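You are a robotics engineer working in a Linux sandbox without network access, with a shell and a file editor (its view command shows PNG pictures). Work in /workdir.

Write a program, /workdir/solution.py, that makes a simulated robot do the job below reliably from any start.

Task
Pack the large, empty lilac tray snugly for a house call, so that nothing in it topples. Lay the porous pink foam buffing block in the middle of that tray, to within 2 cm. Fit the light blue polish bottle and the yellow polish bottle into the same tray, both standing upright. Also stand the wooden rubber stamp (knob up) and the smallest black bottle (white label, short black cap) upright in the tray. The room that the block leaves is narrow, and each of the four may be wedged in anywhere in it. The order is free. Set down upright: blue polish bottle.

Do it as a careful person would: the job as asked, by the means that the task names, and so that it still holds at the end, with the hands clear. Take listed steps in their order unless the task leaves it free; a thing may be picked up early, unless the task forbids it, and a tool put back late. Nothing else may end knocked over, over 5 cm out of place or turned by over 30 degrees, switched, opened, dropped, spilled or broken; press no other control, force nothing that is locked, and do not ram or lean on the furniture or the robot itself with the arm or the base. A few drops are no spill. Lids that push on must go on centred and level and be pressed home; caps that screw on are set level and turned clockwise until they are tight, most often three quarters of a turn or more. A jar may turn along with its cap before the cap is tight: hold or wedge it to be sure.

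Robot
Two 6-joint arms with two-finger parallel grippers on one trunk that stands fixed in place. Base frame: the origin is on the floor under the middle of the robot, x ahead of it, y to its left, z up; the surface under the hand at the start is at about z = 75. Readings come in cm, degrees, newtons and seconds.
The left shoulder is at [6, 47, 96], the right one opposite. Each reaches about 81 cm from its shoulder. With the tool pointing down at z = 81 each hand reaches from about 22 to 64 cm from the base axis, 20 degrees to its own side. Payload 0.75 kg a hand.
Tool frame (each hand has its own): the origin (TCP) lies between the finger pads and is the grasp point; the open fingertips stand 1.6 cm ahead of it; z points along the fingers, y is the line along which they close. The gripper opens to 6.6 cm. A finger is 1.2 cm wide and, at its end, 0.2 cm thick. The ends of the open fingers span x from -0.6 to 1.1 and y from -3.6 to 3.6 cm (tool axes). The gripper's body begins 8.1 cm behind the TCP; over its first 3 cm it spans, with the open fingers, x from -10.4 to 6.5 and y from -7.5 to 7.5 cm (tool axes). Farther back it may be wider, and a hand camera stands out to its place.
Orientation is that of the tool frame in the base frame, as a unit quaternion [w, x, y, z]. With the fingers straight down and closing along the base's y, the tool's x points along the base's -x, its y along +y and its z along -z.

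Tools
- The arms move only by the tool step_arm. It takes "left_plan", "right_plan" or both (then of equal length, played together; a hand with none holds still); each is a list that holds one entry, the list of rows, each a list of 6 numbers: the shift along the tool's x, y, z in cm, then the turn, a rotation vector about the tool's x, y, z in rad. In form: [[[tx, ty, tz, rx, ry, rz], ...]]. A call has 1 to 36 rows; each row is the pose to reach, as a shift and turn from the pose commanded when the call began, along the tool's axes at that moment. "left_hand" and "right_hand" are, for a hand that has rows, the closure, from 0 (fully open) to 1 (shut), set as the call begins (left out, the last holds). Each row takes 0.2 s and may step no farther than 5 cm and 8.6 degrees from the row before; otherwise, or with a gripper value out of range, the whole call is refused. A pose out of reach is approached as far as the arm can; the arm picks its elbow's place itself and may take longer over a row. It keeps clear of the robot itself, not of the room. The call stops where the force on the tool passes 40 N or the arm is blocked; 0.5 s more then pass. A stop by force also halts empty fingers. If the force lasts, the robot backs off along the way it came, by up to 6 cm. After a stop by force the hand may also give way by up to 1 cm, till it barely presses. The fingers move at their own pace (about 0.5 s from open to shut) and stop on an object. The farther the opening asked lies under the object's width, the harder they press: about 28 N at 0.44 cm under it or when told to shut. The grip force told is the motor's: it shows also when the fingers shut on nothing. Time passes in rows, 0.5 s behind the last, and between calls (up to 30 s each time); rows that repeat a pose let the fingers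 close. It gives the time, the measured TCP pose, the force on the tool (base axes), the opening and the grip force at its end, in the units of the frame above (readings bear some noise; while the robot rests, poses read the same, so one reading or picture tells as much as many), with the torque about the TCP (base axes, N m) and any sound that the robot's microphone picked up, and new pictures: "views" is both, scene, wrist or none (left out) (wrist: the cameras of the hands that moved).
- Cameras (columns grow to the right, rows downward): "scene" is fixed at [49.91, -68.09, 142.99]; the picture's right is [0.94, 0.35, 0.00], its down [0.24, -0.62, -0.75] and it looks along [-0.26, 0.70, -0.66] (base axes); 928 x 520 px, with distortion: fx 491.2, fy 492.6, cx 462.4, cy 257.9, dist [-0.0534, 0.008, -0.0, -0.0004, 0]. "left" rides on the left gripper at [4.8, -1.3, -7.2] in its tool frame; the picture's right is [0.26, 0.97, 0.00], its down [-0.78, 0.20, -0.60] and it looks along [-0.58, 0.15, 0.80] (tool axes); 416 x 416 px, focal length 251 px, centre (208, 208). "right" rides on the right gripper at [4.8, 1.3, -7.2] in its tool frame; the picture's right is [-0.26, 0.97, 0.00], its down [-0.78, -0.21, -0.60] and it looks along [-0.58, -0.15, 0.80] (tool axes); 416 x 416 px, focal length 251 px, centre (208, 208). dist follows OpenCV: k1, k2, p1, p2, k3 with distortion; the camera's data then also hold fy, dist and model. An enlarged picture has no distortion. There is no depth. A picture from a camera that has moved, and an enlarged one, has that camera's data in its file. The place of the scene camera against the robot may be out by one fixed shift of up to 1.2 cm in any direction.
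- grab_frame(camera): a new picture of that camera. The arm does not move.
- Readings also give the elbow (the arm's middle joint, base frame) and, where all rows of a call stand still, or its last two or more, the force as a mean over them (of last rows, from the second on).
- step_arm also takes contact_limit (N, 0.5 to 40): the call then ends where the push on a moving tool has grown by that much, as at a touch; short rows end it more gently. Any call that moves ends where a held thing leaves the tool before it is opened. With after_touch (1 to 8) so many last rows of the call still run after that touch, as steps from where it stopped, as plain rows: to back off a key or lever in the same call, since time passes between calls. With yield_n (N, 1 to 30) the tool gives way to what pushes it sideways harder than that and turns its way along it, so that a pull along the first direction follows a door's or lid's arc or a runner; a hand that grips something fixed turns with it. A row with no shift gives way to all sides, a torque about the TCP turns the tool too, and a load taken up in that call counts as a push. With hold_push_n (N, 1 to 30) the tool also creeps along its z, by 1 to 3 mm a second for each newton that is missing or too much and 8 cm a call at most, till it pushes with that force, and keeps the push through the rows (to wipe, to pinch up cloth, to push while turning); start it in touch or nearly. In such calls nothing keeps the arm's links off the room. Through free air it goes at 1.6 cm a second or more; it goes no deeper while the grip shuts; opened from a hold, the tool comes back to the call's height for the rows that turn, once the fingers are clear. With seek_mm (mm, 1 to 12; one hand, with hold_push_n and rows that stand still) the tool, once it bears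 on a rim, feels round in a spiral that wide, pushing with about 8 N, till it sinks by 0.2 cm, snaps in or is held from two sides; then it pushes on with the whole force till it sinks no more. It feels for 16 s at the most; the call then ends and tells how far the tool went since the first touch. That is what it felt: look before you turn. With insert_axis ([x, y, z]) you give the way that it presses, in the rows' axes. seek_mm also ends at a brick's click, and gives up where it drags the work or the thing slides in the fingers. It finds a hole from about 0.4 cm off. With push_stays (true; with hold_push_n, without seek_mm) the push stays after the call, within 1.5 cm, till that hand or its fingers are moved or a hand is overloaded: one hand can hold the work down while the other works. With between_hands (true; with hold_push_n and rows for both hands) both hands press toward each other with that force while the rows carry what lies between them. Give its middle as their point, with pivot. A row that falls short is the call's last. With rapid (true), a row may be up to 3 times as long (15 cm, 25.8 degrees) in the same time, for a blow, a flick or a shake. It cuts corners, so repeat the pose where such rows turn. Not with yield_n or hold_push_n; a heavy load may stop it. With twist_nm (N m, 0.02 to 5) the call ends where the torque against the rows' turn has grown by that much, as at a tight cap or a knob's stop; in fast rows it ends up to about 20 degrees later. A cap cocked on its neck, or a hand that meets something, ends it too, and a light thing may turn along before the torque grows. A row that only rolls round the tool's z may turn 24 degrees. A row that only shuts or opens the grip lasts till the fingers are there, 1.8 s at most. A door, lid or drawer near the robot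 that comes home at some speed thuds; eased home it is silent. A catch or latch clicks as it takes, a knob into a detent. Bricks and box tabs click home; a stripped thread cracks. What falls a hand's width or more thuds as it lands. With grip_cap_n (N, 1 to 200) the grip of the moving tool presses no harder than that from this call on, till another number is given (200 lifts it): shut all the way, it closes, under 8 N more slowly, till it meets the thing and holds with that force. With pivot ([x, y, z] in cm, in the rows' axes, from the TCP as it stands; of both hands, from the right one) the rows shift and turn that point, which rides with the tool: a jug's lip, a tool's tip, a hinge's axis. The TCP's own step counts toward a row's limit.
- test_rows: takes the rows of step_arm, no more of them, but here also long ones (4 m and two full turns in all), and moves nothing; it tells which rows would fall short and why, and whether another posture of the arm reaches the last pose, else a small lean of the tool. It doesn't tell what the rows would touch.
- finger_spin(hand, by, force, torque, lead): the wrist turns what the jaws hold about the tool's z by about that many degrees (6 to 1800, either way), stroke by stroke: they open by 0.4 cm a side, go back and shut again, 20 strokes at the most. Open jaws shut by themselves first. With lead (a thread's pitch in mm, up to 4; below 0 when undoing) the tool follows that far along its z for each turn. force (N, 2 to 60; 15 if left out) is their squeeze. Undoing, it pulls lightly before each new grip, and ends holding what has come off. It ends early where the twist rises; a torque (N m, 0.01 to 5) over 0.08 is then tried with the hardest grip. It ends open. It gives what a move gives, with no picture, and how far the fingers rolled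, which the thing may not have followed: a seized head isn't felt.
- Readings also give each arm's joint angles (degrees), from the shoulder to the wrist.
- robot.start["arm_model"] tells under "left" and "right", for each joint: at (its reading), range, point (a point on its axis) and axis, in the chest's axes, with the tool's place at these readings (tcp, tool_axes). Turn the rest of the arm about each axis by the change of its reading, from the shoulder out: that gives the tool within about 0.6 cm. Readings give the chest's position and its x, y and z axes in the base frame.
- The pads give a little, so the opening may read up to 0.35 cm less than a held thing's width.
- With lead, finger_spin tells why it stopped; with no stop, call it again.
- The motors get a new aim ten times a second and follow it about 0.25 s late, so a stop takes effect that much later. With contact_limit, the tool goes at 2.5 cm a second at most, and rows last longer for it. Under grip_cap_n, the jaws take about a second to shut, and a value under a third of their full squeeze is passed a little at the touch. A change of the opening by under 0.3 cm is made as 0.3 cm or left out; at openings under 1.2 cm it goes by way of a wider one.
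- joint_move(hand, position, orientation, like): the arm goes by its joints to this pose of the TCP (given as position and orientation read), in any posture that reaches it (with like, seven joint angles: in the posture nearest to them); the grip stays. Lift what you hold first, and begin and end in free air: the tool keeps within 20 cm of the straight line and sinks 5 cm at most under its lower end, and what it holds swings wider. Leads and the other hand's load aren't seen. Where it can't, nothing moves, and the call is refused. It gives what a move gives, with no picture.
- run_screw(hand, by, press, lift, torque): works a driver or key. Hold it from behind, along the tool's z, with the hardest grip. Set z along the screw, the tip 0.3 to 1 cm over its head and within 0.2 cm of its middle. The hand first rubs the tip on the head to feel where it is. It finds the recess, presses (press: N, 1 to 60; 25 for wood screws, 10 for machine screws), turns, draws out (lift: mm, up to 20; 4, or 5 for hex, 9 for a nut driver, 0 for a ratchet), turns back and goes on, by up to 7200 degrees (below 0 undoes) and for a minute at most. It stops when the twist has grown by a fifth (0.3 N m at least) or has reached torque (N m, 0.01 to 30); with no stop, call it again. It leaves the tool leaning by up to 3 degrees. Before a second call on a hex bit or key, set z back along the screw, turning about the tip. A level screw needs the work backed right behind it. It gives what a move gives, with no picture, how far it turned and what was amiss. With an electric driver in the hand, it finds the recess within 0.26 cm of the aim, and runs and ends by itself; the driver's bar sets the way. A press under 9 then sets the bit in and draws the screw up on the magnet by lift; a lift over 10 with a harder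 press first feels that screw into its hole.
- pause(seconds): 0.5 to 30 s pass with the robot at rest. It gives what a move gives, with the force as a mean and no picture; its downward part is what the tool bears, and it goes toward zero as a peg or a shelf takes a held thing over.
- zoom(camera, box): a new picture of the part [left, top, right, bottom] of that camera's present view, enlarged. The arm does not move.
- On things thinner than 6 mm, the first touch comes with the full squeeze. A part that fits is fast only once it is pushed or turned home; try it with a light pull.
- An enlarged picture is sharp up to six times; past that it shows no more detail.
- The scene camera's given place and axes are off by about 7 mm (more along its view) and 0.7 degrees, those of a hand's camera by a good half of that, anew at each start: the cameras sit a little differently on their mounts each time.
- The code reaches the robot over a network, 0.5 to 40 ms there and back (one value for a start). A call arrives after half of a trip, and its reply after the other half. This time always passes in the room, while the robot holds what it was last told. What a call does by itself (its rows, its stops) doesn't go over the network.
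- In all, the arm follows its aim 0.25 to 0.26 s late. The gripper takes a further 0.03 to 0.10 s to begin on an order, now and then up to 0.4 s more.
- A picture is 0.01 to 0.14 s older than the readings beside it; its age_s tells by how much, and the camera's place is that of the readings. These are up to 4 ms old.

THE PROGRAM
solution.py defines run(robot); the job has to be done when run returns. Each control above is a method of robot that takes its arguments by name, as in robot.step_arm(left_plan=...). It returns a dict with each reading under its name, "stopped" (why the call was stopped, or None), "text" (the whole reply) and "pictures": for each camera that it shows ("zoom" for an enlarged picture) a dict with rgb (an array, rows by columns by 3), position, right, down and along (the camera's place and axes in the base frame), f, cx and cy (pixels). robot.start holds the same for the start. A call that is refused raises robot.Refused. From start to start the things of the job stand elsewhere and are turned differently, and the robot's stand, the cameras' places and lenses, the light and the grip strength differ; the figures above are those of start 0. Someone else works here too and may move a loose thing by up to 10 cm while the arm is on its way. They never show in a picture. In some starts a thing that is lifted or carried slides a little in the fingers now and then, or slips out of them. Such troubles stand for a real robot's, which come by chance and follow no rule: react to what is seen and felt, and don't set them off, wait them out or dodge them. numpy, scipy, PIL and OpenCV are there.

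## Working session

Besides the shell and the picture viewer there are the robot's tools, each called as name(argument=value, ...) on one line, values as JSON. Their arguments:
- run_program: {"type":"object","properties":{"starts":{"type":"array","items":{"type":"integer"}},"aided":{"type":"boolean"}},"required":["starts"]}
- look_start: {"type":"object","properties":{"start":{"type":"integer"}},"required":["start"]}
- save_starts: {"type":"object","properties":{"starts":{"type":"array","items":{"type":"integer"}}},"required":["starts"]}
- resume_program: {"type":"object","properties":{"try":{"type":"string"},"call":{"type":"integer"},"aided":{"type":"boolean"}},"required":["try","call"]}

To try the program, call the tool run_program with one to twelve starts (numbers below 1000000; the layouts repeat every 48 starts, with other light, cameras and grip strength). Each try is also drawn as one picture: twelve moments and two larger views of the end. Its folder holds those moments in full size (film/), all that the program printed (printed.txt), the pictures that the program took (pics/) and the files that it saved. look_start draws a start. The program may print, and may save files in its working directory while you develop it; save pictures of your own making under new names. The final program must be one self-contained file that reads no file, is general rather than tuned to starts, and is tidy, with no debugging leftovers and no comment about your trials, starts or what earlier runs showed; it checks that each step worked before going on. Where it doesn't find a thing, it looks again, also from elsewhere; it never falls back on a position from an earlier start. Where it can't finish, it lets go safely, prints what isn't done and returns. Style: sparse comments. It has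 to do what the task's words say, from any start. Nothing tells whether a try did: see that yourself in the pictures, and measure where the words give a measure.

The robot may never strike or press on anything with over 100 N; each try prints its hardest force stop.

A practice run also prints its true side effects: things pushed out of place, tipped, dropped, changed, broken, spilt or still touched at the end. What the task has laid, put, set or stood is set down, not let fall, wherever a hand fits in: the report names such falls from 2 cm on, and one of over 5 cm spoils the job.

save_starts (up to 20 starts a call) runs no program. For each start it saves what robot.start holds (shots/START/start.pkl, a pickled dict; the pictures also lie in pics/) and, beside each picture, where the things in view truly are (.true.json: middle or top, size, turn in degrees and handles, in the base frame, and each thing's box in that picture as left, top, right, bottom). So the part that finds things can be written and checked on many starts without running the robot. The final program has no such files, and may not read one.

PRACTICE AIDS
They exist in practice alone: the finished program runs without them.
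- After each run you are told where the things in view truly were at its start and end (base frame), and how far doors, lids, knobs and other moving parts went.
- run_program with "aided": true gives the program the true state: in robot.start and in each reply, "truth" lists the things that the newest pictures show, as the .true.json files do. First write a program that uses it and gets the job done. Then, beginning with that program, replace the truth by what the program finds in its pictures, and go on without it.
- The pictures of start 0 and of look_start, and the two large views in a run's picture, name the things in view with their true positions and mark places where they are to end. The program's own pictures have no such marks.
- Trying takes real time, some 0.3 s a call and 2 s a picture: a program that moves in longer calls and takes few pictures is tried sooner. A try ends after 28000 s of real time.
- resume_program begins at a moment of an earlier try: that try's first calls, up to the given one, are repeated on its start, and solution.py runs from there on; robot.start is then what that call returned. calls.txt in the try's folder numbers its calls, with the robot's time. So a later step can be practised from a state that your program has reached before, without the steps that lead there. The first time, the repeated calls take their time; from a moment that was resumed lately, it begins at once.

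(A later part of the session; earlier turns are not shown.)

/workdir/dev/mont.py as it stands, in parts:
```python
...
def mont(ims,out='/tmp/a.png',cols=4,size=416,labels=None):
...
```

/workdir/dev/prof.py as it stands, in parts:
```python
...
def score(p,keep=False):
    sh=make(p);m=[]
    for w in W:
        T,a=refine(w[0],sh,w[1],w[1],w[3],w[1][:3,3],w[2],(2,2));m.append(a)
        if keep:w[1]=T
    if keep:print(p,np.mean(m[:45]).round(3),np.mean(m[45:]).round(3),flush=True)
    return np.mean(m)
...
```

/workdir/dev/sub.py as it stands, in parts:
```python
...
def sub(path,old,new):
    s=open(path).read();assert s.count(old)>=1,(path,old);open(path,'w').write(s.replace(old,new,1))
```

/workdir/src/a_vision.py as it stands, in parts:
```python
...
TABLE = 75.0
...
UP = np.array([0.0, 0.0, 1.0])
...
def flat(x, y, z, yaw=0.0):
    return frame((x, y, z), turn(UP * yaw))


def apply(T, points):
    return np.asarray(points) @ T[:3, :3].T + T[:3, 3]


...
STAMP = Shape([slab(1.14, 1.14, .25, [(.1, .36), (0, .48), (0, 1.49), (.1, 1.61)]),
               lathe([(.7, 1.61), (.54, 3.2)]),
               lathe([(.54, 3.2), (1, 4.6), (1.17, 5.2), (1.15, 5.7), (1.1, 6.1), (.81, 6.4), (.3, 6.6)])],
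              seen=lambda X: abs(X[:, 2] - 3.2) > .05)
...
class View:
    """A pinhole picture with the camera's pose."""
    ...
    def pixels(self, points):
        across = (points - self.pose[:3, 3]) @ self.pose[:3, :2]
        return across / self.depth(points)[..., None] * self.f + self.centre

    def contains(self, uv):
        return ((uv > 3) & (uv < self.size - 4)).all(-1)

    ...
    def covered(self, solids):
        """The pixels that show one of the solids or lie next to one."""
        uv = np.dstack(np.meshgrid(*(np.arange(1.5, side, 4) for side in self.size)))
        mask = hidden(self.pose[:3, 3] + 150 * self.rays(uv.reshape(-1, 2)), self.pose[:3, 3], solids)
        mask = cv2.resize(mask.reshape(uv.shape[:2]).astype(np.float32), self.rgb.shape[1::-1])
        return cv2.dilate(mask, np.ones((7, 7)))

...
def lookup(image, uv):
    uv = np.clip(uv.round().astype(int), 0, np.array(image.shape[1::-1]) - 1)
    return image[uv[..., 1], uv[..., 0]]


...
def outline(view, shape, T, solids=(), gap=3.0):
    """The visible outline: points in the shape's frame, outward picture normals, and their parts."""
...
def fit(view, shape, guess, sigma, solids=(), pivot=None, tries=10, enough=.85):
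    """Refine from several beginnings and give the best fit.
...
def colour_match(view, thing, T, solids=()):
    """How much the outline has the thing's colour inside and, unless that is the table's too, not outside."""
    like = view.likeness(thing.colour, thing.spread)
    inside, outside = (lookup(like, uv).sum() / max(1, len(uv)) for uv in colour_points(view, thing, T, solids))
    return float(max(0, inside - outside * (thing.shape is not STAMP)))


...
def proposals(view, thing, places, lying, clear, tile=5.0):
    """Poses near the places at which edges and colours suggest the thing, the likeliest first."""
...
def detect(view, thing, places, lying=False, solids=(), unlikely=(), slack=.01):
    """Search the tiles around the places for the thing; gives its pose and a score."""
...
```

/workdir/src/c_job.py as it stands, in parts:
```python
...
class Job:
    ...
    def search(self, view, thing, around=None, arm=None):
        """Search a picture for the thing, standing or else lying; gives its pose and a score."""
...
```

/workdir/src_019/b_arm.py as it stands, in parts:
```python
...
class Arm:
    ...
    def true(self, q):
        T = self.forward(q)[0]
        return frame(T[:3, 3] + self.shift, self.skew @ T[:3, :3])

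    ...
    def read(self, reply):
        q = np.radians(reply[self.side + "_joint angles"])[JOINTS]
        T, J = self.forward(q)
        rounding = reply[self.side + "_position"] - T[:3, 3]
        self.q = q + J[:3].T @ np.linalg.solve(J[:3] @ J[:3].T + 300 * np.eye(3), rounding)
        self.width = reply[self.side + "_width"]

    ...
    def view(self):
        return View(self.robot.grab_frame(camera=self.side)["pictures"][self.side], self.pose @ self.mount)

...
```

```bash
cd /workdir; sed -n 360,700p src/c_job.py
```

```text
        """The cheapest way to take a thing from one pose to another: cost, arm, grasp and the turns at both ends."""
        obstacles, best = self.obstacles(others), (np.inf, None, None, None, None)
        upright = copy(thing)
        upright.pose = there if here is None else here
        for arm, grasp, cost in ways or [(arm, *grasp) for grasp in grasps(upright) for arm in self.arms]:
            ends = []
            for T, opening in ((there, thing.width + .9), (here, self.opening(upright))):
                skip = T is None or cost > best[0]
                extra, same = (0, None) if skip else self.best_turn(arm, thing, T, grasp, opening, obstacles)
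                cost, ends = cost + extra, [same, *ends]
            if cost < best[0]:
                best = (cost, arm, grasp, *ends)
        return best

    def survey(self):
        """The table is taken to be clear between the job's things, and cluttered well beyond them."""
        places = np.r_[[T[:3, 3] for T in self.others(None).values()], apply(self.tray.pose, box((-3, 3), (-2, 2), (0,)))]
        self.ground = ConvexHull(places[:, :2]).equations
        self.furniture = Shape(DECK.parts + [box((places[:, 0].max() + 8, 99), (-99, 99), (0, TABLE + 4.5))])

    def choose_layout(self):
        """Of the layout's mirror images, take the one that is easiest to fill."""
        options = []
        for sx, sy in SIGNS:
            slots = dict(zip(self.items, LAYOUT * [sx, sy, sx * sy]))
            others, cost = {self.tray: self.tray.pose}, 0
            for thing, place in slots.items():
                cost += min(100, self.transfer(thing, None, self.in_tray(place), others)[0])
                others[thing] = self.in_tray(place)
            options.append((cost, slots))
        self.slots = min(options, key=lambda option: option[0])[1]

    def rearrange(self):
        """Share out the room that is left; gives the narrowest gap."""
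        free = arrange({thing: place for thing, place in self.slots.items() if thing not in self.packed}, self.packed)
        self.slots.update(free)
        return gaps(free, self.packed).min()

    def make_room(self):
        """If the rest no longer fits, the thing that is most in the way has to be set again."""
        if self.rearrange() < .1 and self.packed:
            waiting = {thing: place for thing, place in self.slots.items() if thing not in self.packed}

            def room_without(thing):
                fixed = {other: place for other, place in self.packed.items() if other is not thing}
                return gaps(arrange({**waiting, thing: self.slots[thing]}, fixed), fixed).min() - .1 * (thing is self.block)

            culprit = max(self.packed, key=room_without)
            if room_without(culprit) > .15 and culprit.attempts < ATTEMPTS - 2:
                del self.packed[culprit]
                self.rearrange()

    def first_to_move(self, thing):
        """The thing itself, or a loose neighbour that leaves the hand no room to take it."""
        def cost(without):
            others = {other: T for other, T in self.others(thing).items() if other is not without}
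            return min(99, self.transfer(thing, thing.pose, None, others)[0])

        near = [other for other in self.waiting() if other is not thing and other.pose is not None
                and thing.pose is not None and norm((other.pose - thing.pose)[:3, 3]) < 10]
        return min([thing, *near], key=lambda other: cost(other) + 5 * (other is not thing)) if near else thing

    def free_spots(self, thing):
        """Bare places between where things stood, and so surely on the table.

        They are in reach of both arms or, for a thing that only has to make way, off to the side.
        """
        bare = self.overview.likeness((0, 0, 0), (.08, .1, .45))
        points = self.obstacles(self.others(thing))[0]
        patch = grid((-3, 3), (-3, 3), 1, 0) * (1 + thing.half[0] / 6)
        earlier = [other.pose[:3, 3] for other in self.items[:self.items.index(thing)]
                   if other in self.waiting() and other.pose is not None]
        spots = []
        for p in grid(WORK_X, WORK_Y, 1.5, TABLE):
            outside = (self.ground @ np.r_[p[:2], 1]).max()
            room = norm(points[:, :2] - p[:2], axis=1).min() - max(1.5, .8 * thing.half[0])
            if outside < .5 and room > 1.5:
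                if earlier:
                    awkward = max(0, 16 - abs(p[1]), 11 - norm(earlier - p, axis=1).min())
                else:
                    awkward = max(0, *(norm(p[:2] - arm.shoulder[:2]) - 54 for arm in self.arms))
                spots.append((max(0, 4.5 - room) ** 2 / 2 + awkward ** 2 / 16 + max(0, outside + 2) ** 2 / 3
                              + 2 * (1 - lookup(bare, self.overview.pixels(p + patch)).mean()), p))
        chosen = []
        for cost, p in sorted(spots, key=lambda spot: spot[0]):
            if len(chosen) < 4 and all(norm(p - other) > 2.5 for _, other in chosen):
                chosen.append((cost, p))
        return [(cost, flat(*p, yaw)) for cost, p in chosen for yaw in ((0, .8, 1.6, 2.4) if thing is self.block else (0,))]

    def plan(self, thing, here, ways=None, direct=True):
        """Straight into the tray if that can be done well, else to a spot where it is gripped anew.

        A toppled thing is first stood up there, or laid so that it can be stood up.
        """
        others, slot = self.others(thing), self.in_tray(self.slots[thing])
        best, spot = self.transfer(thing, here, slot, others, ways), None
        early = thing is not self.block and self.block in self.waiting()
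        least = best[0] + 100 * (early or thing.toppled or not direct)
        spots = self.free_spots(thing) if least > 3 else []
        steps = [(1 + thing.attempts + .5 * unease, T, slot) for unease, T in spots]
        if thing.toppled and thing is not self.block:
            lying = attitudes(thing, True)[::3]
            steps += [(14 + thing.attempts + unease, T @ attitude, T) for unease, T in spots[:3] for attitude in lying]
        for cost, T, then in steps:
            if cost < least:
                first = self.transfer(thing, here, T, others, ways)
                cost += first[0] + (min(50, self.transfer(thing, T, then, others)[0]) if cost + first[0] < least else 0)
                if cost < least:
                    best, spot, least = first, T, cost
        if best[0] > 60:
            raise Trouble(f"there is no way to move the {thing.name}")
        return (*best[1:], spot)

    # ---- handling

    def other(self, arm):
        return self.arms[arm is self.arms[0]]

    def rise(self, arm):
        height = TABLE + CARRY - arm.load.pose[2, 3] if arm.load else hover(arm.pose)[2, 3] - arm.pose[2, 3]
        if height > 1 and arm.pose[2, 3] < HOVER + 2:
            arm.move(raised(arm.pose, height), 1.2)

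    def park(self, arm):
        if not arm.load and norm(arm.pose[:3, 3] - arm.rest[:3, 3]) > 4:
            arm.move(arm.rest, 3)

    def approach(self, thing):
        """Bring a hand over the thing and see it from there; gives the arm and the grasp."""
        for _ in range(5):
            if thing.pose is None:
                self.find(thing)
            arm, grasp, same, _, _ = self.plan(thing, thing.pose)
            thing.pose = thing.pose @ same
            before = self.others(None)
            self.park(self.other(arm))
            arm.move(backed(arm, thing.pose @ grasp), 3)
            view = arm.view()
            if not self.seek(arm, view, thing):
                thing.missed_at.append(thing.pose[:3, 3])
                self.find(thing)
                continue
            thing.missed_at.clear()
            for other, T in self.others(thing).items():
                if other not in self.packed and norm((T - thing.pose)[:3, 3]) < 11 and self.shows(arm, view, other):
                    self.seek(arm, view, other)
            if all(norm((T - other.pose)[:3, 3]) < 1.6 and norm((T - other.pose)[:3, :3]) < .35 for other, T in before.items()):
                return arm, grasp
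        raise Trouble(f"the {thing.name} is not to be seen from above")

    def pick(self, thing):
        arm, grasp = self.approach(thing)
        arm.jaws(self.opening(thing))
        arm.move(hover(thing.pose @ grasp))
        above = surface(thing, thing.pose)[:, 2].max() + 2.6 - (thing.pose @ grasp)[2, 3]
        for height, tolerance in ((above, .5), (0, .25)):
            for _ in range(3):
                arm.move(raised(thing.pose @ grasp, height), 1.2, touching=thing.toppled and not height)
                if not self.sight(arm, arm.view(), thing, .4):
                    raise Trouble(f"the {thing.name} is no longer under the hand")
                miss = norm((arm.pose - raised(thing.pose @ grasp, height))[:3, 3] * [1, 1, .6])
                if miss < tolerance + .1:
                    break
            if miss > .9:
                raise Trouble(f"the hand does not get to the {thing.name}")
        arm.load, arm.held = thing, inv(arm.pose) @ thing.pose
        arm.held[1, 3] *= .3
        arm.jaws(0, thing.force)
        self.sight_load(arm, arm.view())
        self.rise(arm)

    def lower(self, arm, goal, stages, press, watch):
        """Bring the load down in stages, looking and correcting at each, till it rests on the goal."""
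        thing = arm.load
        for height, tolerance in stages:
            for _ in range(5):
                arm.move(raised(goal(), height) @ inv(arm.held), 1.2)
                watch(height)
                miss = (thing.pose - raised(goal(), height))[:3, 3]
                if miss[2] > .6 and height < 2:
                    raise Trouble(f"the {thing.name} has met something on its way down")
                if norm(miss * [1, 1, .3]) < tolerance and lean_of(inv(goal()) @ thing.pose) < .05:
                    break
        for depth in press * np.arange(1, 5):
            arm.move(raised(goal(), -depth) @ inv(arm.held), .5, touching=True)
            watch(0)
            if (thing.pose - goal())[2, 3] + depth > press / 2:
                break
        if lean_of(inv(goal()) @ thing.pose) > .25:
            raise Trouble(f"the {thing.name} has tilted in the fingers")

    def release(self, arm):
        arm.load, thing = None, arm.load
        arm.jaws(max(arm.width, thing.width) + .9)
        grasp = arm.pose
        self.rise(arm)
        arm.move(backed(arm, grasp))
        arm.jaws(OPEN)

    def set_aside(self, arm, goal):
        thing = arm.load

        def watch(height):
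            view = arm.view()
            self.sight_load(arm, view)
            if height > 2 and self.shows(arm, view, self.tray, 100):
                self.sight(arm, view, self.tray, .8)

        arm.move(raised(goal, CARRY) @ inv(arm.held))
        self.lower(arm, lambda: goal, ((4, .8), (1.5, .6)), .45, watch)
        self.release(arm)
        thing.pose = goal
        if not self.sight(arm, arm.view(), thing, .6):
            raise Trouble(f"the {thing.name} does not stand where it was set down")

    def set_in_tray(self, arm, same):
        thing, first = arm.load, self.tray.pose

        def goal():
            return self.in_tray(self.slots[thing]) @ same

        def watch(height):
            view = arm.view()
            if not self.sight_load(arm, view):
                raise Trouble(f"the {thing.name} is not to be made out in the fingers")
            if height == CARRY:
                seen = self.seek(arm, view, self.tray)
            else:
                seen = not self.shows(arm, view, self.tray) or self.sight(arm, view, self.tray, .25)
            if not seen or norm((self.tray.pose - first)[:3, 3]) > 3:
                raise Trouble("the tray is not where it was")
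            if height > 2:
                self.sight_packed(arm, view)
                self.rearrange()

        arm.move(self.vantage(arm, raised(goal(), CARRY) @ inv(arm.held)))
        watch(CARRY)
        self.lower(arm, goal, DESCENT, .2, watch)
        if thing.pose[2, 3] > TABLE + FLOOR + .5:
            raise Trouble(f"the {thing.name} does not get down to the tray's floor")
        place = self.place_of(thing.pose)
        self.release(arm)
        self.packed[thing] = place
        view = arm.view()
        if not (self.sight(arm, view, self.tray, .4) and thing in self.sight_packed(arm, view, .25)):
            self.inspect()

    def deliver(self, arm):
        thing = arm.load
        seen = self.sight_load(arm, arm.view())
        direct = seen and abs(arm.held[2, 2]) > .75 and thing.attempts < ATTEMPTS
        _, _, _, same, spot = self.plan(thing, None, [(arm, inv(arm.held), 0)], direct)
        if spot is None:
            self.set_in_tray(arm, same)
        else:
            self.set_aside(arm, spot @ same)

    def recover(self):
        """Get the hands clear, and see what the tray holds now."""
        for arm in self.arms:
            if arm.load and arm.width < .5 * arm.load.width:
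                arm.load.pose = flat(*arm.load.pose[:2, 3], TABLE, yaw_of(arm.load.pose))
                arm.load = None
            self.rise(arm)
            if not arm.load:
                arm.jaws(OPEN)
        if self.packed:
            self.inspect()

    def prepare(self):
        for thing in (self.tray, *self.items):
            T, score = self.search(self.overview, thing)
            thing.pose = T if score > .35 else None
        for arm in self.arms:
            arm.calibrate()
        before = self.tray.pose
        self.look_at_tray()
        if before is not None and norm((self.tray.pose - before)[:3, 3]) < 4:
            shift = frame((self.tray.pose - before)[:3, 3])
            self.overview.pose = shift @ self.overview.pose
            for thing, T in self.others(self.tray).items():
                thing.pose = shift @ T
        self.survey()
        self.choose_layout()

    def waiting(self):
        return [thing for thing in self.items if thing not in self.packed and thing.attempts < ATTEMPTS]

    def advance(self):
        """Do the next step; gives False once nothing is left to do."""
        holder = next((arm for arm in self.arms if arm.load), None)
        if holder:
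            self.deliver(holder)
        elif not self.slots:
            self.prepare()
        elif self.waiting():
            self.make_room()
            thing = self.first_to_move(self.waiting()[0])
            thing.attempts += 1
            self.pick(thing)
        else:
            self.inspect()
            return bool(self.waiting())
        return True

    def finish(self):
        """Let go of what is still held, down on whatever is under it, and take the hands away."""
        for arm in self.arms:
            with suppress(Trouble):
                if arm.load:
                    arm.move(raised(arm.pose, TABLE - surface(arm.load, arm.load.pose)[:, 2].min()), .5, touching=True)
            with suppress(Trouble):
                if arm.load:
                    self.release(arm)
                self.rise(arm)
                self.park(arm)

    def run(self):
        troubles = []
        while len(troubles) < 16:
            try:
                if troubles and troubles[-1] and self.slots:
                    self.recover()
                    troubles[-1] = None
                if not self.advance():
                    break
            except Trouble as trouble:
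                print("Trying again:", trouble)
                troubles.append(trouble)
                for arm in self.arms:
                    if arm.load:
                        arm.load.attempts += 1
        self.finish()
        missing = [thing.name for thing in self.items if thing not in self.packed]
        print(f"Not packed: {', '.join(missing)}." if missing else "All five things are in the tray.")


def run(robot):
    Job(robot).run()
```

```bash
cd /workdir; cat dev/hcands.py; echo ------; cat dev/cands.py; echo -----; cat dev/suffix.py; cat dev/build.sh; cat dev/sub.py; diff src_019/a_vision.py src/a_vision.py | head -120
```

```text
"""detect in logged hand views: true and ghost scores -> /tmp/hc.pkl"""
import pickle,sys,glob,json,os,cv2,numpy as np
from multiprocessing import Pool
src=''.join(open(f'src/{n}.py').read() for n in('a_vision','b_arm','c_job'))
for a,b in eval(os.environ.get('SUB','[]')):
    assert a in src,a;src=src.replace(a,b)
exec(src);cv2.setNumThreads(1)
DBG=int(os.environ.get('DBG',0));WHO=eval(os.environ.get('WHO','[3]'));LY=int(os.environ.get('LY',0))
def pic(view,th,T,solids):
    im=view.rgb.copy()
    for P,c in((th.pose,(0,0,255)),(T,(0,255,0))):
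        if P is not None:
            for u in view.pixels(apply(P,outline(view,th.shape,P,solids,gap=5)[0])):cv2.circle(im,(int(u[0]),int(u[1])),1,c,-1)
    return im
def one(d):
    class R:start=pickle.load(open('shots/0/start.pkl','rb'))
    L=pickle.load(open(d+'/log.pkl','rb'));job=Job(R);out=[];step=None;F={}
    M={}
    for l in L:
        if l['kind']=='move':side=l['side']
        if l['kind']=='fit' and l['by']=='sight_load':M[side]=l['pose']
        if l['kind']=='fit':F.setdefault(l['call'],[]).append(l)
    for l in L:
        if l['kind']=='move':side=l['side']
        if l['kind']=='step':step=l['r']
        if l['kind']!='view' or l['call']<12 or l['f']>300 or step[side+'_width']<6 or l['pose'][2,3]<92:continue
        if DBG and l['call']!=DBG:continue
        tr=l['truth'];f=[f for f in F.get(l['call'],[]) if f['by']=='sight' and f['match']>.75 and f['name'] in tr and tr[f['name']]['tilt']<5]
        if not f or len(tr)<6:continue
        f=f[0];off=f['T'][:3,3]-np.r_[tr[f['name']]['centre'][:2],TABLE]
        view=View(dict(rgb=cv2.imdecode(l['png'],1)[...,::-1].copy(),f=l['f'],cx=l['centre'][0]+.5,cy=l['centre'][1]+.5),l['pose'])
        arm=job.arms[side=='right'];arm.mount=M.get(side,arm.mount);arm.read(step);arm.correct(l['pose']@inv(arm.mount));arm.doubt=DOUBT
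        around=view.on_level(view.centre-[0,50],TABLE)
        for k in WHO:
            th=job.items[k]
            for t in(job.tray,*job.items):t.pose=flat(*tr[t.name]['centre'][:2]+off[:2],TABLE,np.radians(tr[t.name]['yaw']))
            p=th.pose[:3,3];P=grid((-10,10),(-10,10),5,TABLE)+around*[1,1,0]
            if tr[th.name]['tilt']>5 or job.over_tray(th.pose):continue
            solids=job.in_the_way(th,arm);un=[T[:3,3] for o,T in job.others(th).items() if o is not job.tray]
            vis=len(outline(view,th.shape,th.pose,solids)[0])/max(1,len(outline(view,th.shape,th.pose)[0]))*view.contains(view.pixels(apply(th.pose,th.shape.points))).mean()
            if DBG:
                print(p,around,view.pose[:3,3]);pr=proposals(view,th,P,False,1-.5*view.covered(solids))
                for i,T in enumerate(pr):
                    if norm((T-th.pose)[:3,3])<4:
                        r=refine(view,th.shape,T,T,[1,1,1.2,.06,.06,.3],T[:3,3],solids,(5,4,3,3,2,2));print(i,(T-th.pose)[:3,3].round(1),round(r.match,2),(r.pose-th.pose)[:3,3].round(1),round(colour_match(view,th,r.pose,solids),2))
                r=fit(view,th.shape,th.pose,[1,1,.7,.06,.06,.2],solids);print('fit',r.match,(r.pose-th.pose)[:3,3],colour_match(view,th,r.pose,solids));return []
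            if abs(p-around)[:2].max()<11 and vis>.8:
                T,s=detect(view,th,P,False,solids,un,DOUBT);e=99 if T is None else norm(view.pixels(apply(T,UP*3))-view.pixels(p+UP*3))*view.depth(p)/view.f;out.append((d[5:],l['call'],k,'true',s,e,norm(p-view.pose[:3,3]),pic(view,th,T,solids)))
            if norm(p-around)>22:
                T,s=detect(view,th,P,bool(LY),solids,un,DOUBT);out.append((d[5:],l['call'],k,'ghost',s,0,0,pic(view,th,T,solids)))
    return out
if __name__=='__main__':
    np.set_printoptions(precision=2,suppress=True,linewidth=200)
    R=sum(Pool(2).map(one,sorted(sum([glob.glob('runs/'+a+'*') for a in sys.argv[1].split(',')],[])),1),[])
    if DBG:sys.exit()
    for k in WHO:
        t=[r for r in R if r[2]==k and r[3]=='true'];g=np.sort([r[4] for r in R if r[2]==k and r[3]=='ghost'])
        ok=np.sort([r[4] for r in t if r[5]<2.5])
        print(k,'true',len(ok),ok[:10],np.median(ok).round(2),'missed',[(r[0],r[1],round(float(r[4]),2)) for r in t if r[5]>=2.5],'\n  ghost',len(g),g[-8:],np.median(g).round(2))
    sys.path.insert(0,'dev');from mont import mont
    X=sum([[r for r in R if r[2]==k and r[3]=='true' and r[5]>=2.5][:5]+sorted([r for r in R if r[2]==k and r[3]=='ghost'],key=lambda r:-r[4])[:5] for k in WHO],[])[:20]
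    mont([r[7] for r in X],cols=5,size=260,labels=[f'{r[0][9:]} {r[1]} {r[3][0]} {r[4]:.2f}' for r in X])
------
"""collect detect candidates (true and ghosts) with features -> /tmp/cands.pkl"""
import pickle,sys,glob,json,os,cv2,numpy as np
from multiprocessing import Pool
src=''.join(open(f'src/{n}.py').read() for n in('a_vision','b_arm','c_job'))
for a,b in eval(os.environ.get('SUB','[]')):
    assert a in src,a;src=src.replace(a,b)
src=src.replace("        if score > best[1]:\n            best = (T, score)","        ALL.append((T,match,shown,score))\n        if score > best[1]:\n            best = (T, score)")
ALL=[];exec(src);cv2.setNumThreads(1)
NM=['swab tray','buffing block','sky polish bottle','lemon polish bottle','rubber stamp','primer bottle']
def feats(view,th,T,solids):
    X,n,part=outline(view,th.shape,T,solids);uv=view.pixels(apply(T,X))
    if len(X)<5:return None
    off,st=edges(view,uv,n,2,th.shape.light,np.zeros(len(X),bool));m=np.exp(-.5*(off/.8)**2)*np.clip((st-1)/3,0,1)
    like=view.likeness(th.colour,th.spread);d=view.f/view.depth(T[:3,3])
    return dict(part=part,m=m,st=st,inside=lookup(like,uv-.35*d*n),tint=lookup(view.tint(),uv-.35*d*n),X=X)
def scene(s):
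    d=pickle.load(open(f'shots/{s}/start.pkl','rb'));v=View(d['pictures']['scene']);out=[]
    tr={t['name']:np.array(t.get('centre',t.get('top'))[:2]) for t in json.load(open(f'shots/{s}/pics/000_scene.true.json'))['things'] if t['name'] in NM}
    shift=np.zeros(2)
    for th,n in zip(make_things(),NM):
        for ghost in (0,1) if n in tr else (1,):
            ALL.clear();P=grid(WORK_X,WORK_Y,5,TABLE)
            if ghost and n in tr:P=P[norm(P[:,:2]-tr[n]-shift,axis=1)>(9 if th.half[0]>3 else 7)]
            T,sc=detect(v,th,P,False,DECK.planes)
            if n==NM[0] and not ghost:shift=T[:2,3]-tr[n]
            for T,match,shown,score in ALL:
                e=norm(T[:2,3]-shift-tr[n]) if n in tr else 99
                out.append(dict(s=s,name=th.name,ghost=ghost,e=e,match=match,shown=shown,score=score,p=T[:3,3],shift=norm(shift),**(feats(v,th,T,DECK.planes) or {})))
    return out
if __name__=='__main__':
    S=sorted(int(os.path.basename(p)) for p in glob.glob('shots/*') if os.path.basename(p).isdigit())
    pickle.dump(sum(Pool(2).map(scene,S,1),[]),open('/tmp/cands.pkl','wb'))
-----


# ================= development logging
import pickle as _pk, time as _tm, traceback as _tb
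np.set_printoptions(precision=2, suppress=True, linewidth=200)
_L, _S = [], dict(call=0, truth={}, t0=_tm.time(), time=0)
_NM = {'swab tray': 'tray', 'buffing block': 'buffing block', 'sky polish bottle': 'blue bottle',
       'lemon polish bottle': 'yellow bottle', 'rubber stamp': 'stamp', 'primer bottle': 'black bottle'}


class _Robot:
    def __init__(s, r):
        s.r, s.start, s.Refused = r, r.start, r.Refused

    def __getattr__(s, name):
        def call(**k):
            o = getattr(s.r, name)(**k)
            _S['call'] += 1
            _S['time'] = o.get('time', _S['time'])
            for t in o.get('truth') or []:
                if t['name'] in _NM and 'centre' in t:
                    _S['truth'][_NM[t['name']]] = t
            if name == 'step_arm':
                _L.append(dict(kind='step', call=_S['call'], r={a: b for a, b in o.items() if a not in ('pictures', 'text', 'truth')}))
            return o
        return call


_OUT = open('trace.txt', 'w')
def _say(*a):
    print(f"[{_S['call']:3d} {_S['time']:5.0f}s]", *a, file=_OUT, flush=True)
    if a[0] in ('END',):
        print(f"[{_S['call']:3d}]", *a)


_vi = View.__init__
def _view_init(s, picture, pose=None):
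    _vi(s, picture, pose)
    s.call = _S['call']
    _L.append(dict(kind='view', call=s.call, f=s.f, centre=s.centre, pose=s.pose.copy(), truth=dict(_S['truth']),
                   png=cv2.imencode('.jpg', s.rgb[..., ::-1], [cv2.IMWRITE_JPEG_QUALITY, 97, cv2.IMWRITE_JPEG_SAMPLING_FACTOR, cv2.IMWRITE_JPEG_SAMPLING_FACTOR_444])[1]))
View.__init__ = _view_init

_fit = fit
def fit(view, shape, guess, sigma, solids=(), pivot=None, tries=10, enough=.85):
    o = _fit(view, shape, guess, sigma, solids, pivot, tries, enough); T, m, _ = o
    import sys
    fr = sys._getframe(1)
    fr = fr.f_back if fr.f_code.co_name == '<genexpr>' else fr
    th = None if fr.f_code.co_name == 'fit_filled' else fr.f_locals.get('thing')
    uv = view.pixels(apply(T, outline(view, shape, T, solids)[0]))
    _L.append(dict(kind='fit', call=view.call, by=fr.f_code.co_name.replace('attempt', 'sight'), name=th.name if th else 'whole' if shape.light == .5 else 'fingers', pose=view.pose.copy(), guess=guess, sigma=sigma,
                   solids=[s.astype(np.float32) for s in solids], pivot=pivot, T=T, match=m, uv=uv, parts=shape.parts if shape.light == .5 else None))
    d = T[:3, 3] - guess[:3, 3]
    _say('   fit', fr.f_code.co_name.replace('attempt', 'sight'), th.name if th else 'whole' if shape.light == .5 else 'fingers', f'm={m:.2f} n={len(uv)}', 'd', d, 'rot', np.degrees(turn_of(T[:3, :3] @ guess[:3, :3].T)).round(1))
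    return o

_ff = Job.fit_filled
def _fit_filled(s, view, sigma, solids, pivot, tries):
    o = _ff(s, view, sigma, solids, pivot, tries); T, m, _ = o
    guess = s.tray.pose
    _L.append(dict(kind='fit', call=view.call, by='sight', name='tray', pose=view.pose.copy(), guess=guess, sigma=sigma, solids=[], pivot=pivot, T=T, match=m, uv=np.zeros((0, 2))))
    _say('   fit sight tray', f'm={m:.2f}', 'd', (T - guess)[:3, 3], 'rot', np.degrees(turn_of(T[:3, :3] @ guess[:3, :3].T)).round(1), f'doubt {sigma[3]:.3f} {o[2]:.3f}')
    return o
Job.fit_filled = _fit_filled

_det = detect
def detect(view, thing, places, lying=False, *a, **k):
    T, s = _det(view, thing, places, lying, *a, **k)
    _say('   detect', thing.name, 'lying' if lying else '', f'{s:.2f}', None if T is None else T[:3, 3])
    if T is not None:
        _L.append(dict(kind='fit', call=view.call, by='detect', name=thing.name, T=T, match=s, uv=view.pixels(apply(T, outline(view, thing.shape, T)[0]))))
    return T, s

_mv = Arm.move
def _move(s, T, *a, **k):
    q0, aim0, lag0, sag0 = s.q, s.aim, s.friction.copy(), s.sag
    _mv(s, T, *a, **k)
    p = s.held[:3, 3] if s.load else np.zeros(3)
    e = apply(s.pose, p) - apply(T, p)
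    _L.append(dict(kind='move', call=_S['call'], side=s.side, T=T, q0=q0, aim0=aim0, lag0=lag0, sag0=sag0, goal=s.solve(T), q=s.q, aim=s.aim, e=e, k=k, load=bool(s.load)))
    _say('  move', s.side[0], apply(T, p), 'miss', e, 'w', s.width)
Arm.move = _move

_tr = Trouble.__init__
def _trouble(s, *a):
    _say('TROUBLE', *a, {n[:3]: (t['centre'], t['tilt']) for n, t in _S['truth'].items()})
    _tr(s, *a)
Trouble.__init__ = _trouble


def _rel(name):
    t = _S['truth']
    if 'tray' in t and name in t:
        c = spin(np.radians(t['tray']['yaw'])).T @ (np.array(t[name]['centre'][:2]) - t['tray']['centre'][:2])
        return np.r_[c, wrap(np.radians(t[name]['yaw'] - t['tray']['yaw']), np.pi), t[name]['tilt'], t[name]['foot_top_z'][0]]


def _wrap(name, show):
    f = getattr(Job, name, None)
    if f is None:
        return
    def g(s, *a, **k):
        o = f(s, *a, **k)
        show(s, o, *a)
        return o
    setattr(Job, name, g)


def _show_plan(s, o, thing, here, *a):
    arm, grasp, same, there, spot = o[:5]
    _say('PLAN', thing.name, arm.side, 'at', thing.pose[:3, 3], 'tilt', round(np.degrees(np.pi - lean_of(grasp))), 'reach/roll', None if here is None else np.array(arm.bearing(here @ same @ grasp))[[0, 2]],
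         'spot', None if spot is None else spot[:3, 3], 'there', np.array(arm.bearing((s.in_tray(s.slots[thing]) if spot is None else spot) @ there @ grasp))[[0, 2]])


def _show_bring(s, o, *a):
    _say('DONE', 'skew', [np.degrees(turn_of(a.skew)).round(1) for a in s.arms], 'shift', np.array([a.shift[2] for a in s.arms]), f"real {_tm.time() - _S['t0']:.0f}s")
    for t, p in s.packed.items():
        _say('   packed', t.name, p, 'slot', s.slots[t], 'true', _rel(t.name))


def _show_re(s, o):
    free = {t: p for t, p in s.slots.items() if t not in s.packed}
    if free:
        _say('   room', round(gaps(free, s.packed).min(), 2))


import os as _os
_N = int(_os.getcwd().split('start')[-1]) if 'start' in _os.getcwd() and _os.getcwd().split('start')[-1].isdigit() else 0
_pick = Job.pick
def _faulty(s, thing):
    _pick(s, thing)
    mode, which = _N // 100000, _N // 10000 % 10
    if mode and thing is s.items[which] and not _S.get('faulted'):
        _S['faulted'] = True
        arm, rng = next(a for a in s.arms if a.load), np.random.default_rng(_N)
        if mode == 1:
            for _ in range(30):
                a = rng.uniform(0, 6.28)
                T = raised(about(arm.pose[:3, 3], turn(np.array([np.cos(a), np.sin(a), 0]) * (.9 if which in (1, 2) else .6))) @ arm.pose, 0)
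                T = raised(T, TABLE + 1.3 - (T @ arm.held)[2, 3] + .8 * (which in (1, 2)))
                if arm.solve(T) is not None and lean_of(T) > 1.9 and arm.strain(T) < 9:
                    break
            arm.move(T)
        elif mode in (2, 3):
            u = 1 if mode == 3 else rng.uniform(.2, .6)
            for _ in range(9):
                T = frame((s.in_tray(s.slots[thing]) - thing.pose)[:3, 3] * [u, u, 0]) @ arm.pose
                u *= .8
                if arm.strain(T) < 9 and arm.solve(T) is not None:
                    break
            arm.move(T)
        arm.jaws(4.5)
        arm.move(raised(arm.pose, 3))
        arm.jaws(0)
        raise Trouble('injected')
Job.pick = _faulty
_wrap('plan', _show_plan); _wrap('deliver', _show_bring); _wrap('rearrange', _show_re)
_run = run
def run(robot):
    try:
        _run(_Robot(robot))
    except Exception:
        print('CRASH', _tb.format_exc())
    _say('END', f"real {_tm.time() - _S['t0']:.0f}s")
    _pk.dump(_L, open('log.pkl', 'wb'))
#!/bin/bash
cd /workdir
if [ "$1" = final ]; then cat src/a_vision.py src/b_arm.py src/c_job.py > solution.py; else cat src/a_vision.py src/b_arm.py src/c_job.py dev/suffix.py > solution.py; fi
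(cd /tmp && python -c "import sys;sys.path.insert(0,\"/workdir\");import solution") && wc -l solution.py
A,B,C,D='src/a_vision.py','src/b_arm.py','src/c_job.py','dev/suffix.py'
def sub(path,old,new):
    s=open(path).read();assert s.count(old)>=1,(path,old);open(path,'w').write(s.replace(old,new,1))
238a239,241
>     def rays(self, uv):
>         return (uv - self.centre) / self.f @ self.pose[:3, :2].T + self.pose[:3, 2]
> 
240,241c243,251
<         ray = self.pose[:3, :3] @ np.r_[(uv - self.centre) / self.f, 1]
<         return self.pose[:3, 3] + ray * (z - self.pose[2, 3]) / min(ray[2], -.05)
---
>         rays = self.rays(uv)
>         return self.pose[:3, 3] + rays * (z - self.pose[2, 3]) / np.minimum(rays[..., 2:], -.05)
> 
>     def covered(self, solids):
>         """The pixels that show one of the solids or lie next to one."""
>         uv = np.dstack(np.meshgrid(*(np.arange(1.5, side, 4) for side in self.size)))
>         mask = hidden(self.pose[:3, 3] + 150 * self.rays(uv.reshape(-1, 2)), self.pose[:3, 3], solids)
>         mask = cv2.resize(mask.reshape(uv.shape[:2]).astype(np.float32), self.rgb.shape[1::-1])
>         return cv2.dilate(mask, np.ones((7, 7)))
354c364
< def edge_scores(view, uv, normals, light, radius):
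---
> def edge_scores(view, slopes, uv, normals, radius):
360c370
<     return shifts, (view.slopes(light)[bins, at[..., 1], at[..., 0]] * view.contains(at)).mean(1)
---
>     return shifts, (slopes[bins, at[..., 1], at[..., 0]] * view.contains(at)).mean(1)
380c390
<             shifts, scores = edge_scores(view, view.pixels(P), normals, shape.light, 2.5 * sigma[0] / scale)
---
>             shifts, scores = edge_scores(view, view.slopes(shape.light), view.pixels(P), normals, 2.5 * sigma[0] / scale)
417,424c427,432
< def detect(view, thing, places, lying=False, solids=(), unlikely=(), slack=.01, tile=5.0):
<     """Search the tiles around the places for the thing; gives its pose and a score."""
<     def credit(T):
<         return .6 ** sum(norm(T[:2, 3] - p[:2]) < 2.2 for p in unlikely)
< 
<     like = view.likeness(thing.colour, thing.spread)
<     wooden = thing.shape is STAMP
<     proposals = []
---
> def proposals(view, thing, places, lying, clear, tile=5.0):
>     """Poses near the places at which edges and colours suggest the thing, the likeliest first."""
>     like = view.likeness(thing.colour, thing.spread) * clear
>     slopes = view.slopes(thing.shape.light)
>     slopes = (slopes - .7 * np.roll(slopes, 4, axis=0)) * clear
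>     found = []
429c437
<         if not view.contains(centre) or (near > .5).sum() < 3:
---
>         if not view.contains(centre) or (near > .3).sum() < 3:
431d438
<         found = []
438c445
<             shifts, scores = edge_scores(view, view.pixels(apply(T, X)), normals, thing.shape.light, .65 * tile * scale)
---
>             shifts, scores = edge_scores(view, slopes, view.pixels(apply(T, X)), normals, .65 * tile * scale)
440,446c447,461
<             if not wooden:
<                 scores -= .5 * lookup(like, outside[::2] + shifts).mean(1)
<             shift = view.on_level(centre + shifts[scores.argmax(), 0], middle[2]) - middle
<             found.append((scores.max() * credit(frame(shift) @ T) ** .5, frame(shift) @ T))
<         proposals += sorted(found, key=lambda f: -f[0])[:2]
<     best = (None, 0.0)
<     for _, T in sorted(proposals, key=lambda p: -p[0])[:10]:
---
>             scores -= .5 * lookup(like, outside[::2] + shifts).mean(1) * (thing.shape is not STAMP)
>             moves = view.on_level(centre + shifts[:, 0], middle[2]) - middle
>             scores -= abs(moves).max(1) > .7 * tile
>             found.append((scores.max(), frame(moves[scores.argmax()]) @ T))
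>     return [T for _, T in sorted(found, key=lambda option: -option[0])]
> 
> 
> def detect(view, thing, places, lying=False, solids=(), unlikely=(), slack=.01):
>     """Search the tiles around the places for the thing; gives its pose and a score."""
>     clear = 1 - .5 * view.covered(solids)
>     best, tried = (None, 0.0), []
>     for T in proposals(view, thing, places, lying, clear):
>         if sum(norm((T - other)[:3, 3]) < 3 for other in tried) >= 3:
>             continue
>         tried.append(T)
448,452c463,470
<         T, match, _ = refine(view, thing.shape, T, T, sigma, T[:3, 3], solids, (4, 3, 3, 2, 2))
<         shown = len(outline(view, thing.shape, T, solids)[0]) / max(1, len(outline(view, thing.shape, T)[0]))
<         score = match * credit(T) * min(1, shown / .6) * min(1, colour_match(view, thing, T, solids) / .3)
<         if score > best[1]:
<             best = (T, score)
---
>         T, match, _ = refine(view, thing.shape, T, T, sigma, T[:3, 3], solids, (5, 4, 3, 3, 2, 2))
>         shown = lookup(clear, view.pixels(apply(T, outline(view, thing.shape, T, solids)[0])))
>         share = len(shown) / max(1, len(outline(view, thing.shape, T)[0]))
>         score = (match * min(1, share / .6) * min(1, colour_match(view, thing, T, solids) / .3)
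>                  * shown.sum() / max(1, len(shown)) * .6 ** sum(norm(T[:2, 3] - p[:2]) < 2.2 for p in unlikely))
>         best = max(best, (T, score), key=lambda option: option[1])
>         if len(tried) == 24:
>             break
```

```bash
cd /workdir; export OMP_NUM_THREADS=1; python - <<'E'
exec(open('dev/sub.py').read())
s=open(A).read()
i=s.index('def detect(')
s=s[:i]+'''def detect(view, thing, places, lying=False, solids=(), unlikely=(), slack=.01):
    """Search the tiles around the places for the thing; gives its pose and a score."""
    clear = 1 - .5 * view.covered(solids)

    def rated(T, tries):
        T, match, _ = fit(view, thing.shape, T, [1, 1, 15 * slack, slack, slack, .25], solids, None, tries)
        shown = lookup(clear, view.pixels(apply(T, outline(view, thing.shape, T, solids)[0])))
        share = view.contains(view.pixels(apply(T, thing.shape.points))).mean() * len(shown)
        share /= max(25, len(outline(view, thing.shape, T)[0]))
        return T, (match * min(1, share / .6) * min(1, colour_match(view, thing, T, solids) / .3)
                   * shown.sum() / max(1, len(shown)) * .6 ** sum(norm(T[:2, 3] - p[:2]) < 2.2 for p in unlikely))

    def spread_out(poses, alike, count):
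        chosen = []
        for T in poses:
            if len(chosen) < count and sum(norm((T - other)[:3, 3]) < 3 for other in chosen) < alike:
                chosen.append(T)
        return chosen

    poses = spread_out(proposals(view, thing, places, lying, clear), 3, 24)
    found = sorted((rated(T, 1) for T in poses), key=lambda option: -option[1])
    if found and found[0][1] < thing.good:
        found += [rated(T, 6) for T in spread_out([T for T, _ in found], 1, 4) + spread_out(poses, 1, 3)]
    return max(found, key=lambda option: option[1], default=(None, 0.0))
'''
open(A,'w').write(s)
E
time WHO=[3,4] python dev/hcands.py 015,018,019
```

```text
3 true 30 [0.69 0.72 0.73 0.74 0.74 0.75 0.76 0.76 0.76 0.78] 0.79 missed [('019_start200028', 185, 0.39)] 
  ghost 120 [0.44 0.47 0.47 0.48 0.48 0.48 0.49 0.55] 0.32
4 true 24 [0.53 0.72 0.73 0.77 0.83 0.83 0.84 0.84 0.84 0.85] 0.87 missed [('018_start11', 121, 0.9)] 
  ghost 146 [0.37 0.37 0.39 0.44 0.46 0.46 0.5  0.59] 0.16
real	6m19.134s
user	12m8.723s
sys	0m7.598s
```

View /tmp/a.png

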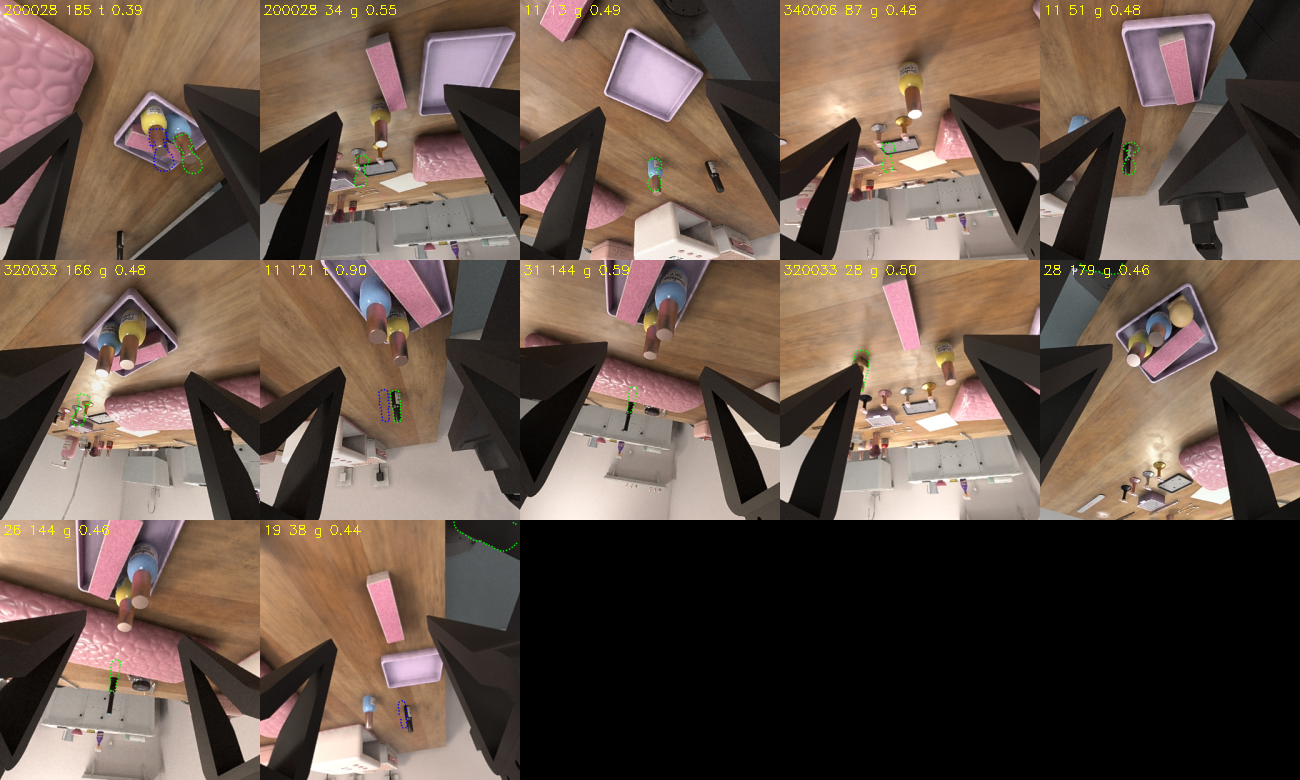

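```bash
cd /workdir; export OMP_NUM_THREADS=1; cat > dev/scenetest.py <<'E'
"""Job.search on saved scene pictures -> /tmp/scene.pkl"""
import pickle,sys,glob,json,os,cv2,time,numpy as np
from multiprocessing import Pool
src=''.join(open(f'src/{n}.py').read() for n in('a_vision','b_arm','c_job'))
for a,b in eval(os.environ.get('SUB','[]')):
    assert a in src,a;src=src.replace(a,b)
exec(src);cv2.setNumThreads(1)
NM=['swab tray','buffing block','sky polish bottle','lemon polish bottle','rubber stamp','primer bottle']
def scene(s):
    class R:start=pickle.load(open(f'shots/{s}/start.pkl','rb'))
    job=Job(R);out=[];shift=np.zeros(2)
    tr={t['name']:np.array(t.get('centre',t.get('top'))[:2]) for t in json.load(open(f'shots/{s}/pics/000_scene.true.json'))['things'] if t['name'] in NM}
    for th,n in zip((job.tray,*job.items),NM):
        t0=time.time();T,sc=job.search(job.overview,th)[:2];th.pose=T if sc>.35 else None
        if n==NM[0]:shift=T[:2,3]-tr[n]
        e=99 if T is None else 77 if n not in tr else norm(T[:2,3]-shift-tr[n])
        out.append(dict(s=s,name=th.name,e=e,score=sc,T=T,true=tr.get(n),shift=shift,t=time.time()-t0))
    return out
if __name__=='__main__':
    np.set_printoptions(precision=2,suppress=True,linewidth=200)
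    S=[int(a) for a in sys.argv[1].split(',')] if len(sys.argv)>1 else sorted(int(os.path.basename(p)) for p in glob.glob('shots/*') if os.path.basename(p).isdigit())
    R=sum(Pool(2).map(scene,S,1),[]);pickle.dump(R,open('/tmp/scene.pkl','wb'))
    for n in dict.fromkeys(r['name'] for r in R):
        X=[r for r in R if r['name']==n];ok=np.sort([r['score'] for r in X if r['e']<3])
        print(n,len(ok),ok[:10],np.median(ok).round(2),f"t={np.mean([r['t'] for r in X]):.1f}",'wrong',[(r['s'],round(float(r['e'])),round(float(r['score']),2)) for r in X if r['e']>=3])
E
time python dev/scenetest.py
```

```text
Still running in the background as job /tmp/bash_jobs.1000/22771c4dab4d (pid 8666).
```

```bash
cat /tmp/bash_jobs.1000/22771c4dab4d/stdout /tmp/bash_jobs.1000/22771c4dab4d/stderr
```

```text
tray 72 [0.56 0.62 0.64 0.69 0.69 0.7  0.71 0.72 0.76 0.78] 0.93 t=9.7 wrong []
buffing block 72 [0.5  0.54 0.54 0.61 0.69 0.69 0.7  0.71 0.72 0.72] 0.82 t=6.7 wrong []
blue bottle 72 [0.77 0.77 0.78 0.78 0.8  0.81 0.81 0.82 0.82 0.82] 0.88 t=1.5 wrong []
yellow bottle 72 [0.58 0.62 0.62 0.65 0.67 0.69 0.75 0.76 0.77 0.78] 0.87 t=0.9 wrong []
stamp 64 [0.53 0.54 0.58 0.58 0.6  0.6  0.6  0.6  0.6  0.61] 0.69 t=4.5 wrong [(12, 27, 0.48), (25, 24, 0.49), (60, 27, 0.58), (65, 11, 0.47), (102, 22, 0.67), (108, 5, 0.51), (169, 24, 0.51), (200028, 28, 0.42)]
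black bottle 72 [0.69 0.69 0.72 0.73 0.73 0.73 0.74 0.74 0.75 0.77] 0.85 t=2.0 wrong []

real	15m20.059s
user	29m39.146s
sys	0m24.795s
```

```bash
cd /workdir; export OMP_NUM_THREADS=1; cat > /tmp/v.py <<'E'
import sys;sys.path.insert(0,'dev');from mont import mont
exec(open('dev/scenetest.py').read().split("if __name__")[0])
R=[r for r in pickle.load(open('/tmp/scene.pkl','rb')) if r['e']>=3];ims=[];lab=[]
for r in R:
    v=View(pickle.load(open(f"shots/{r['s']}/start.pkl",'rb'))['pictures']['scene'])
    for k,T in enumerate((r['T'],None if r['true'] is None else flat(*(r['true']+r['shift']),TABLE))):
        if T is None:ims.append(np.zeros((200,200,3),np.uint8));lab.append('-');continue
        c=v.pixels(apply(T,UP*3)).astype(int)-35;im=cv2.resize(v.rgb[c[1]:c[1]+70,c[0]:c[0]+70],None,fx=4,fy=4,interpolation=cv2.INTER_CUBIC)
        if k==0:
            for u in (v.pixels(apply(T,outline(v,STAMP,T,gap=3)[0]))-c+.5)*4:cv2.circle(im,(int(u[0]),int(u[1])),1,(0,255,0),-1)
        ims.append(im);lab.append(f"{r['s']} {'true' if k else round(r['score'],2)} {T[:2,3].round()}")
mont(ims,cols=6,size=210,labels=lab)
E
python /tmp/v.py
```

```text
(no output)
```

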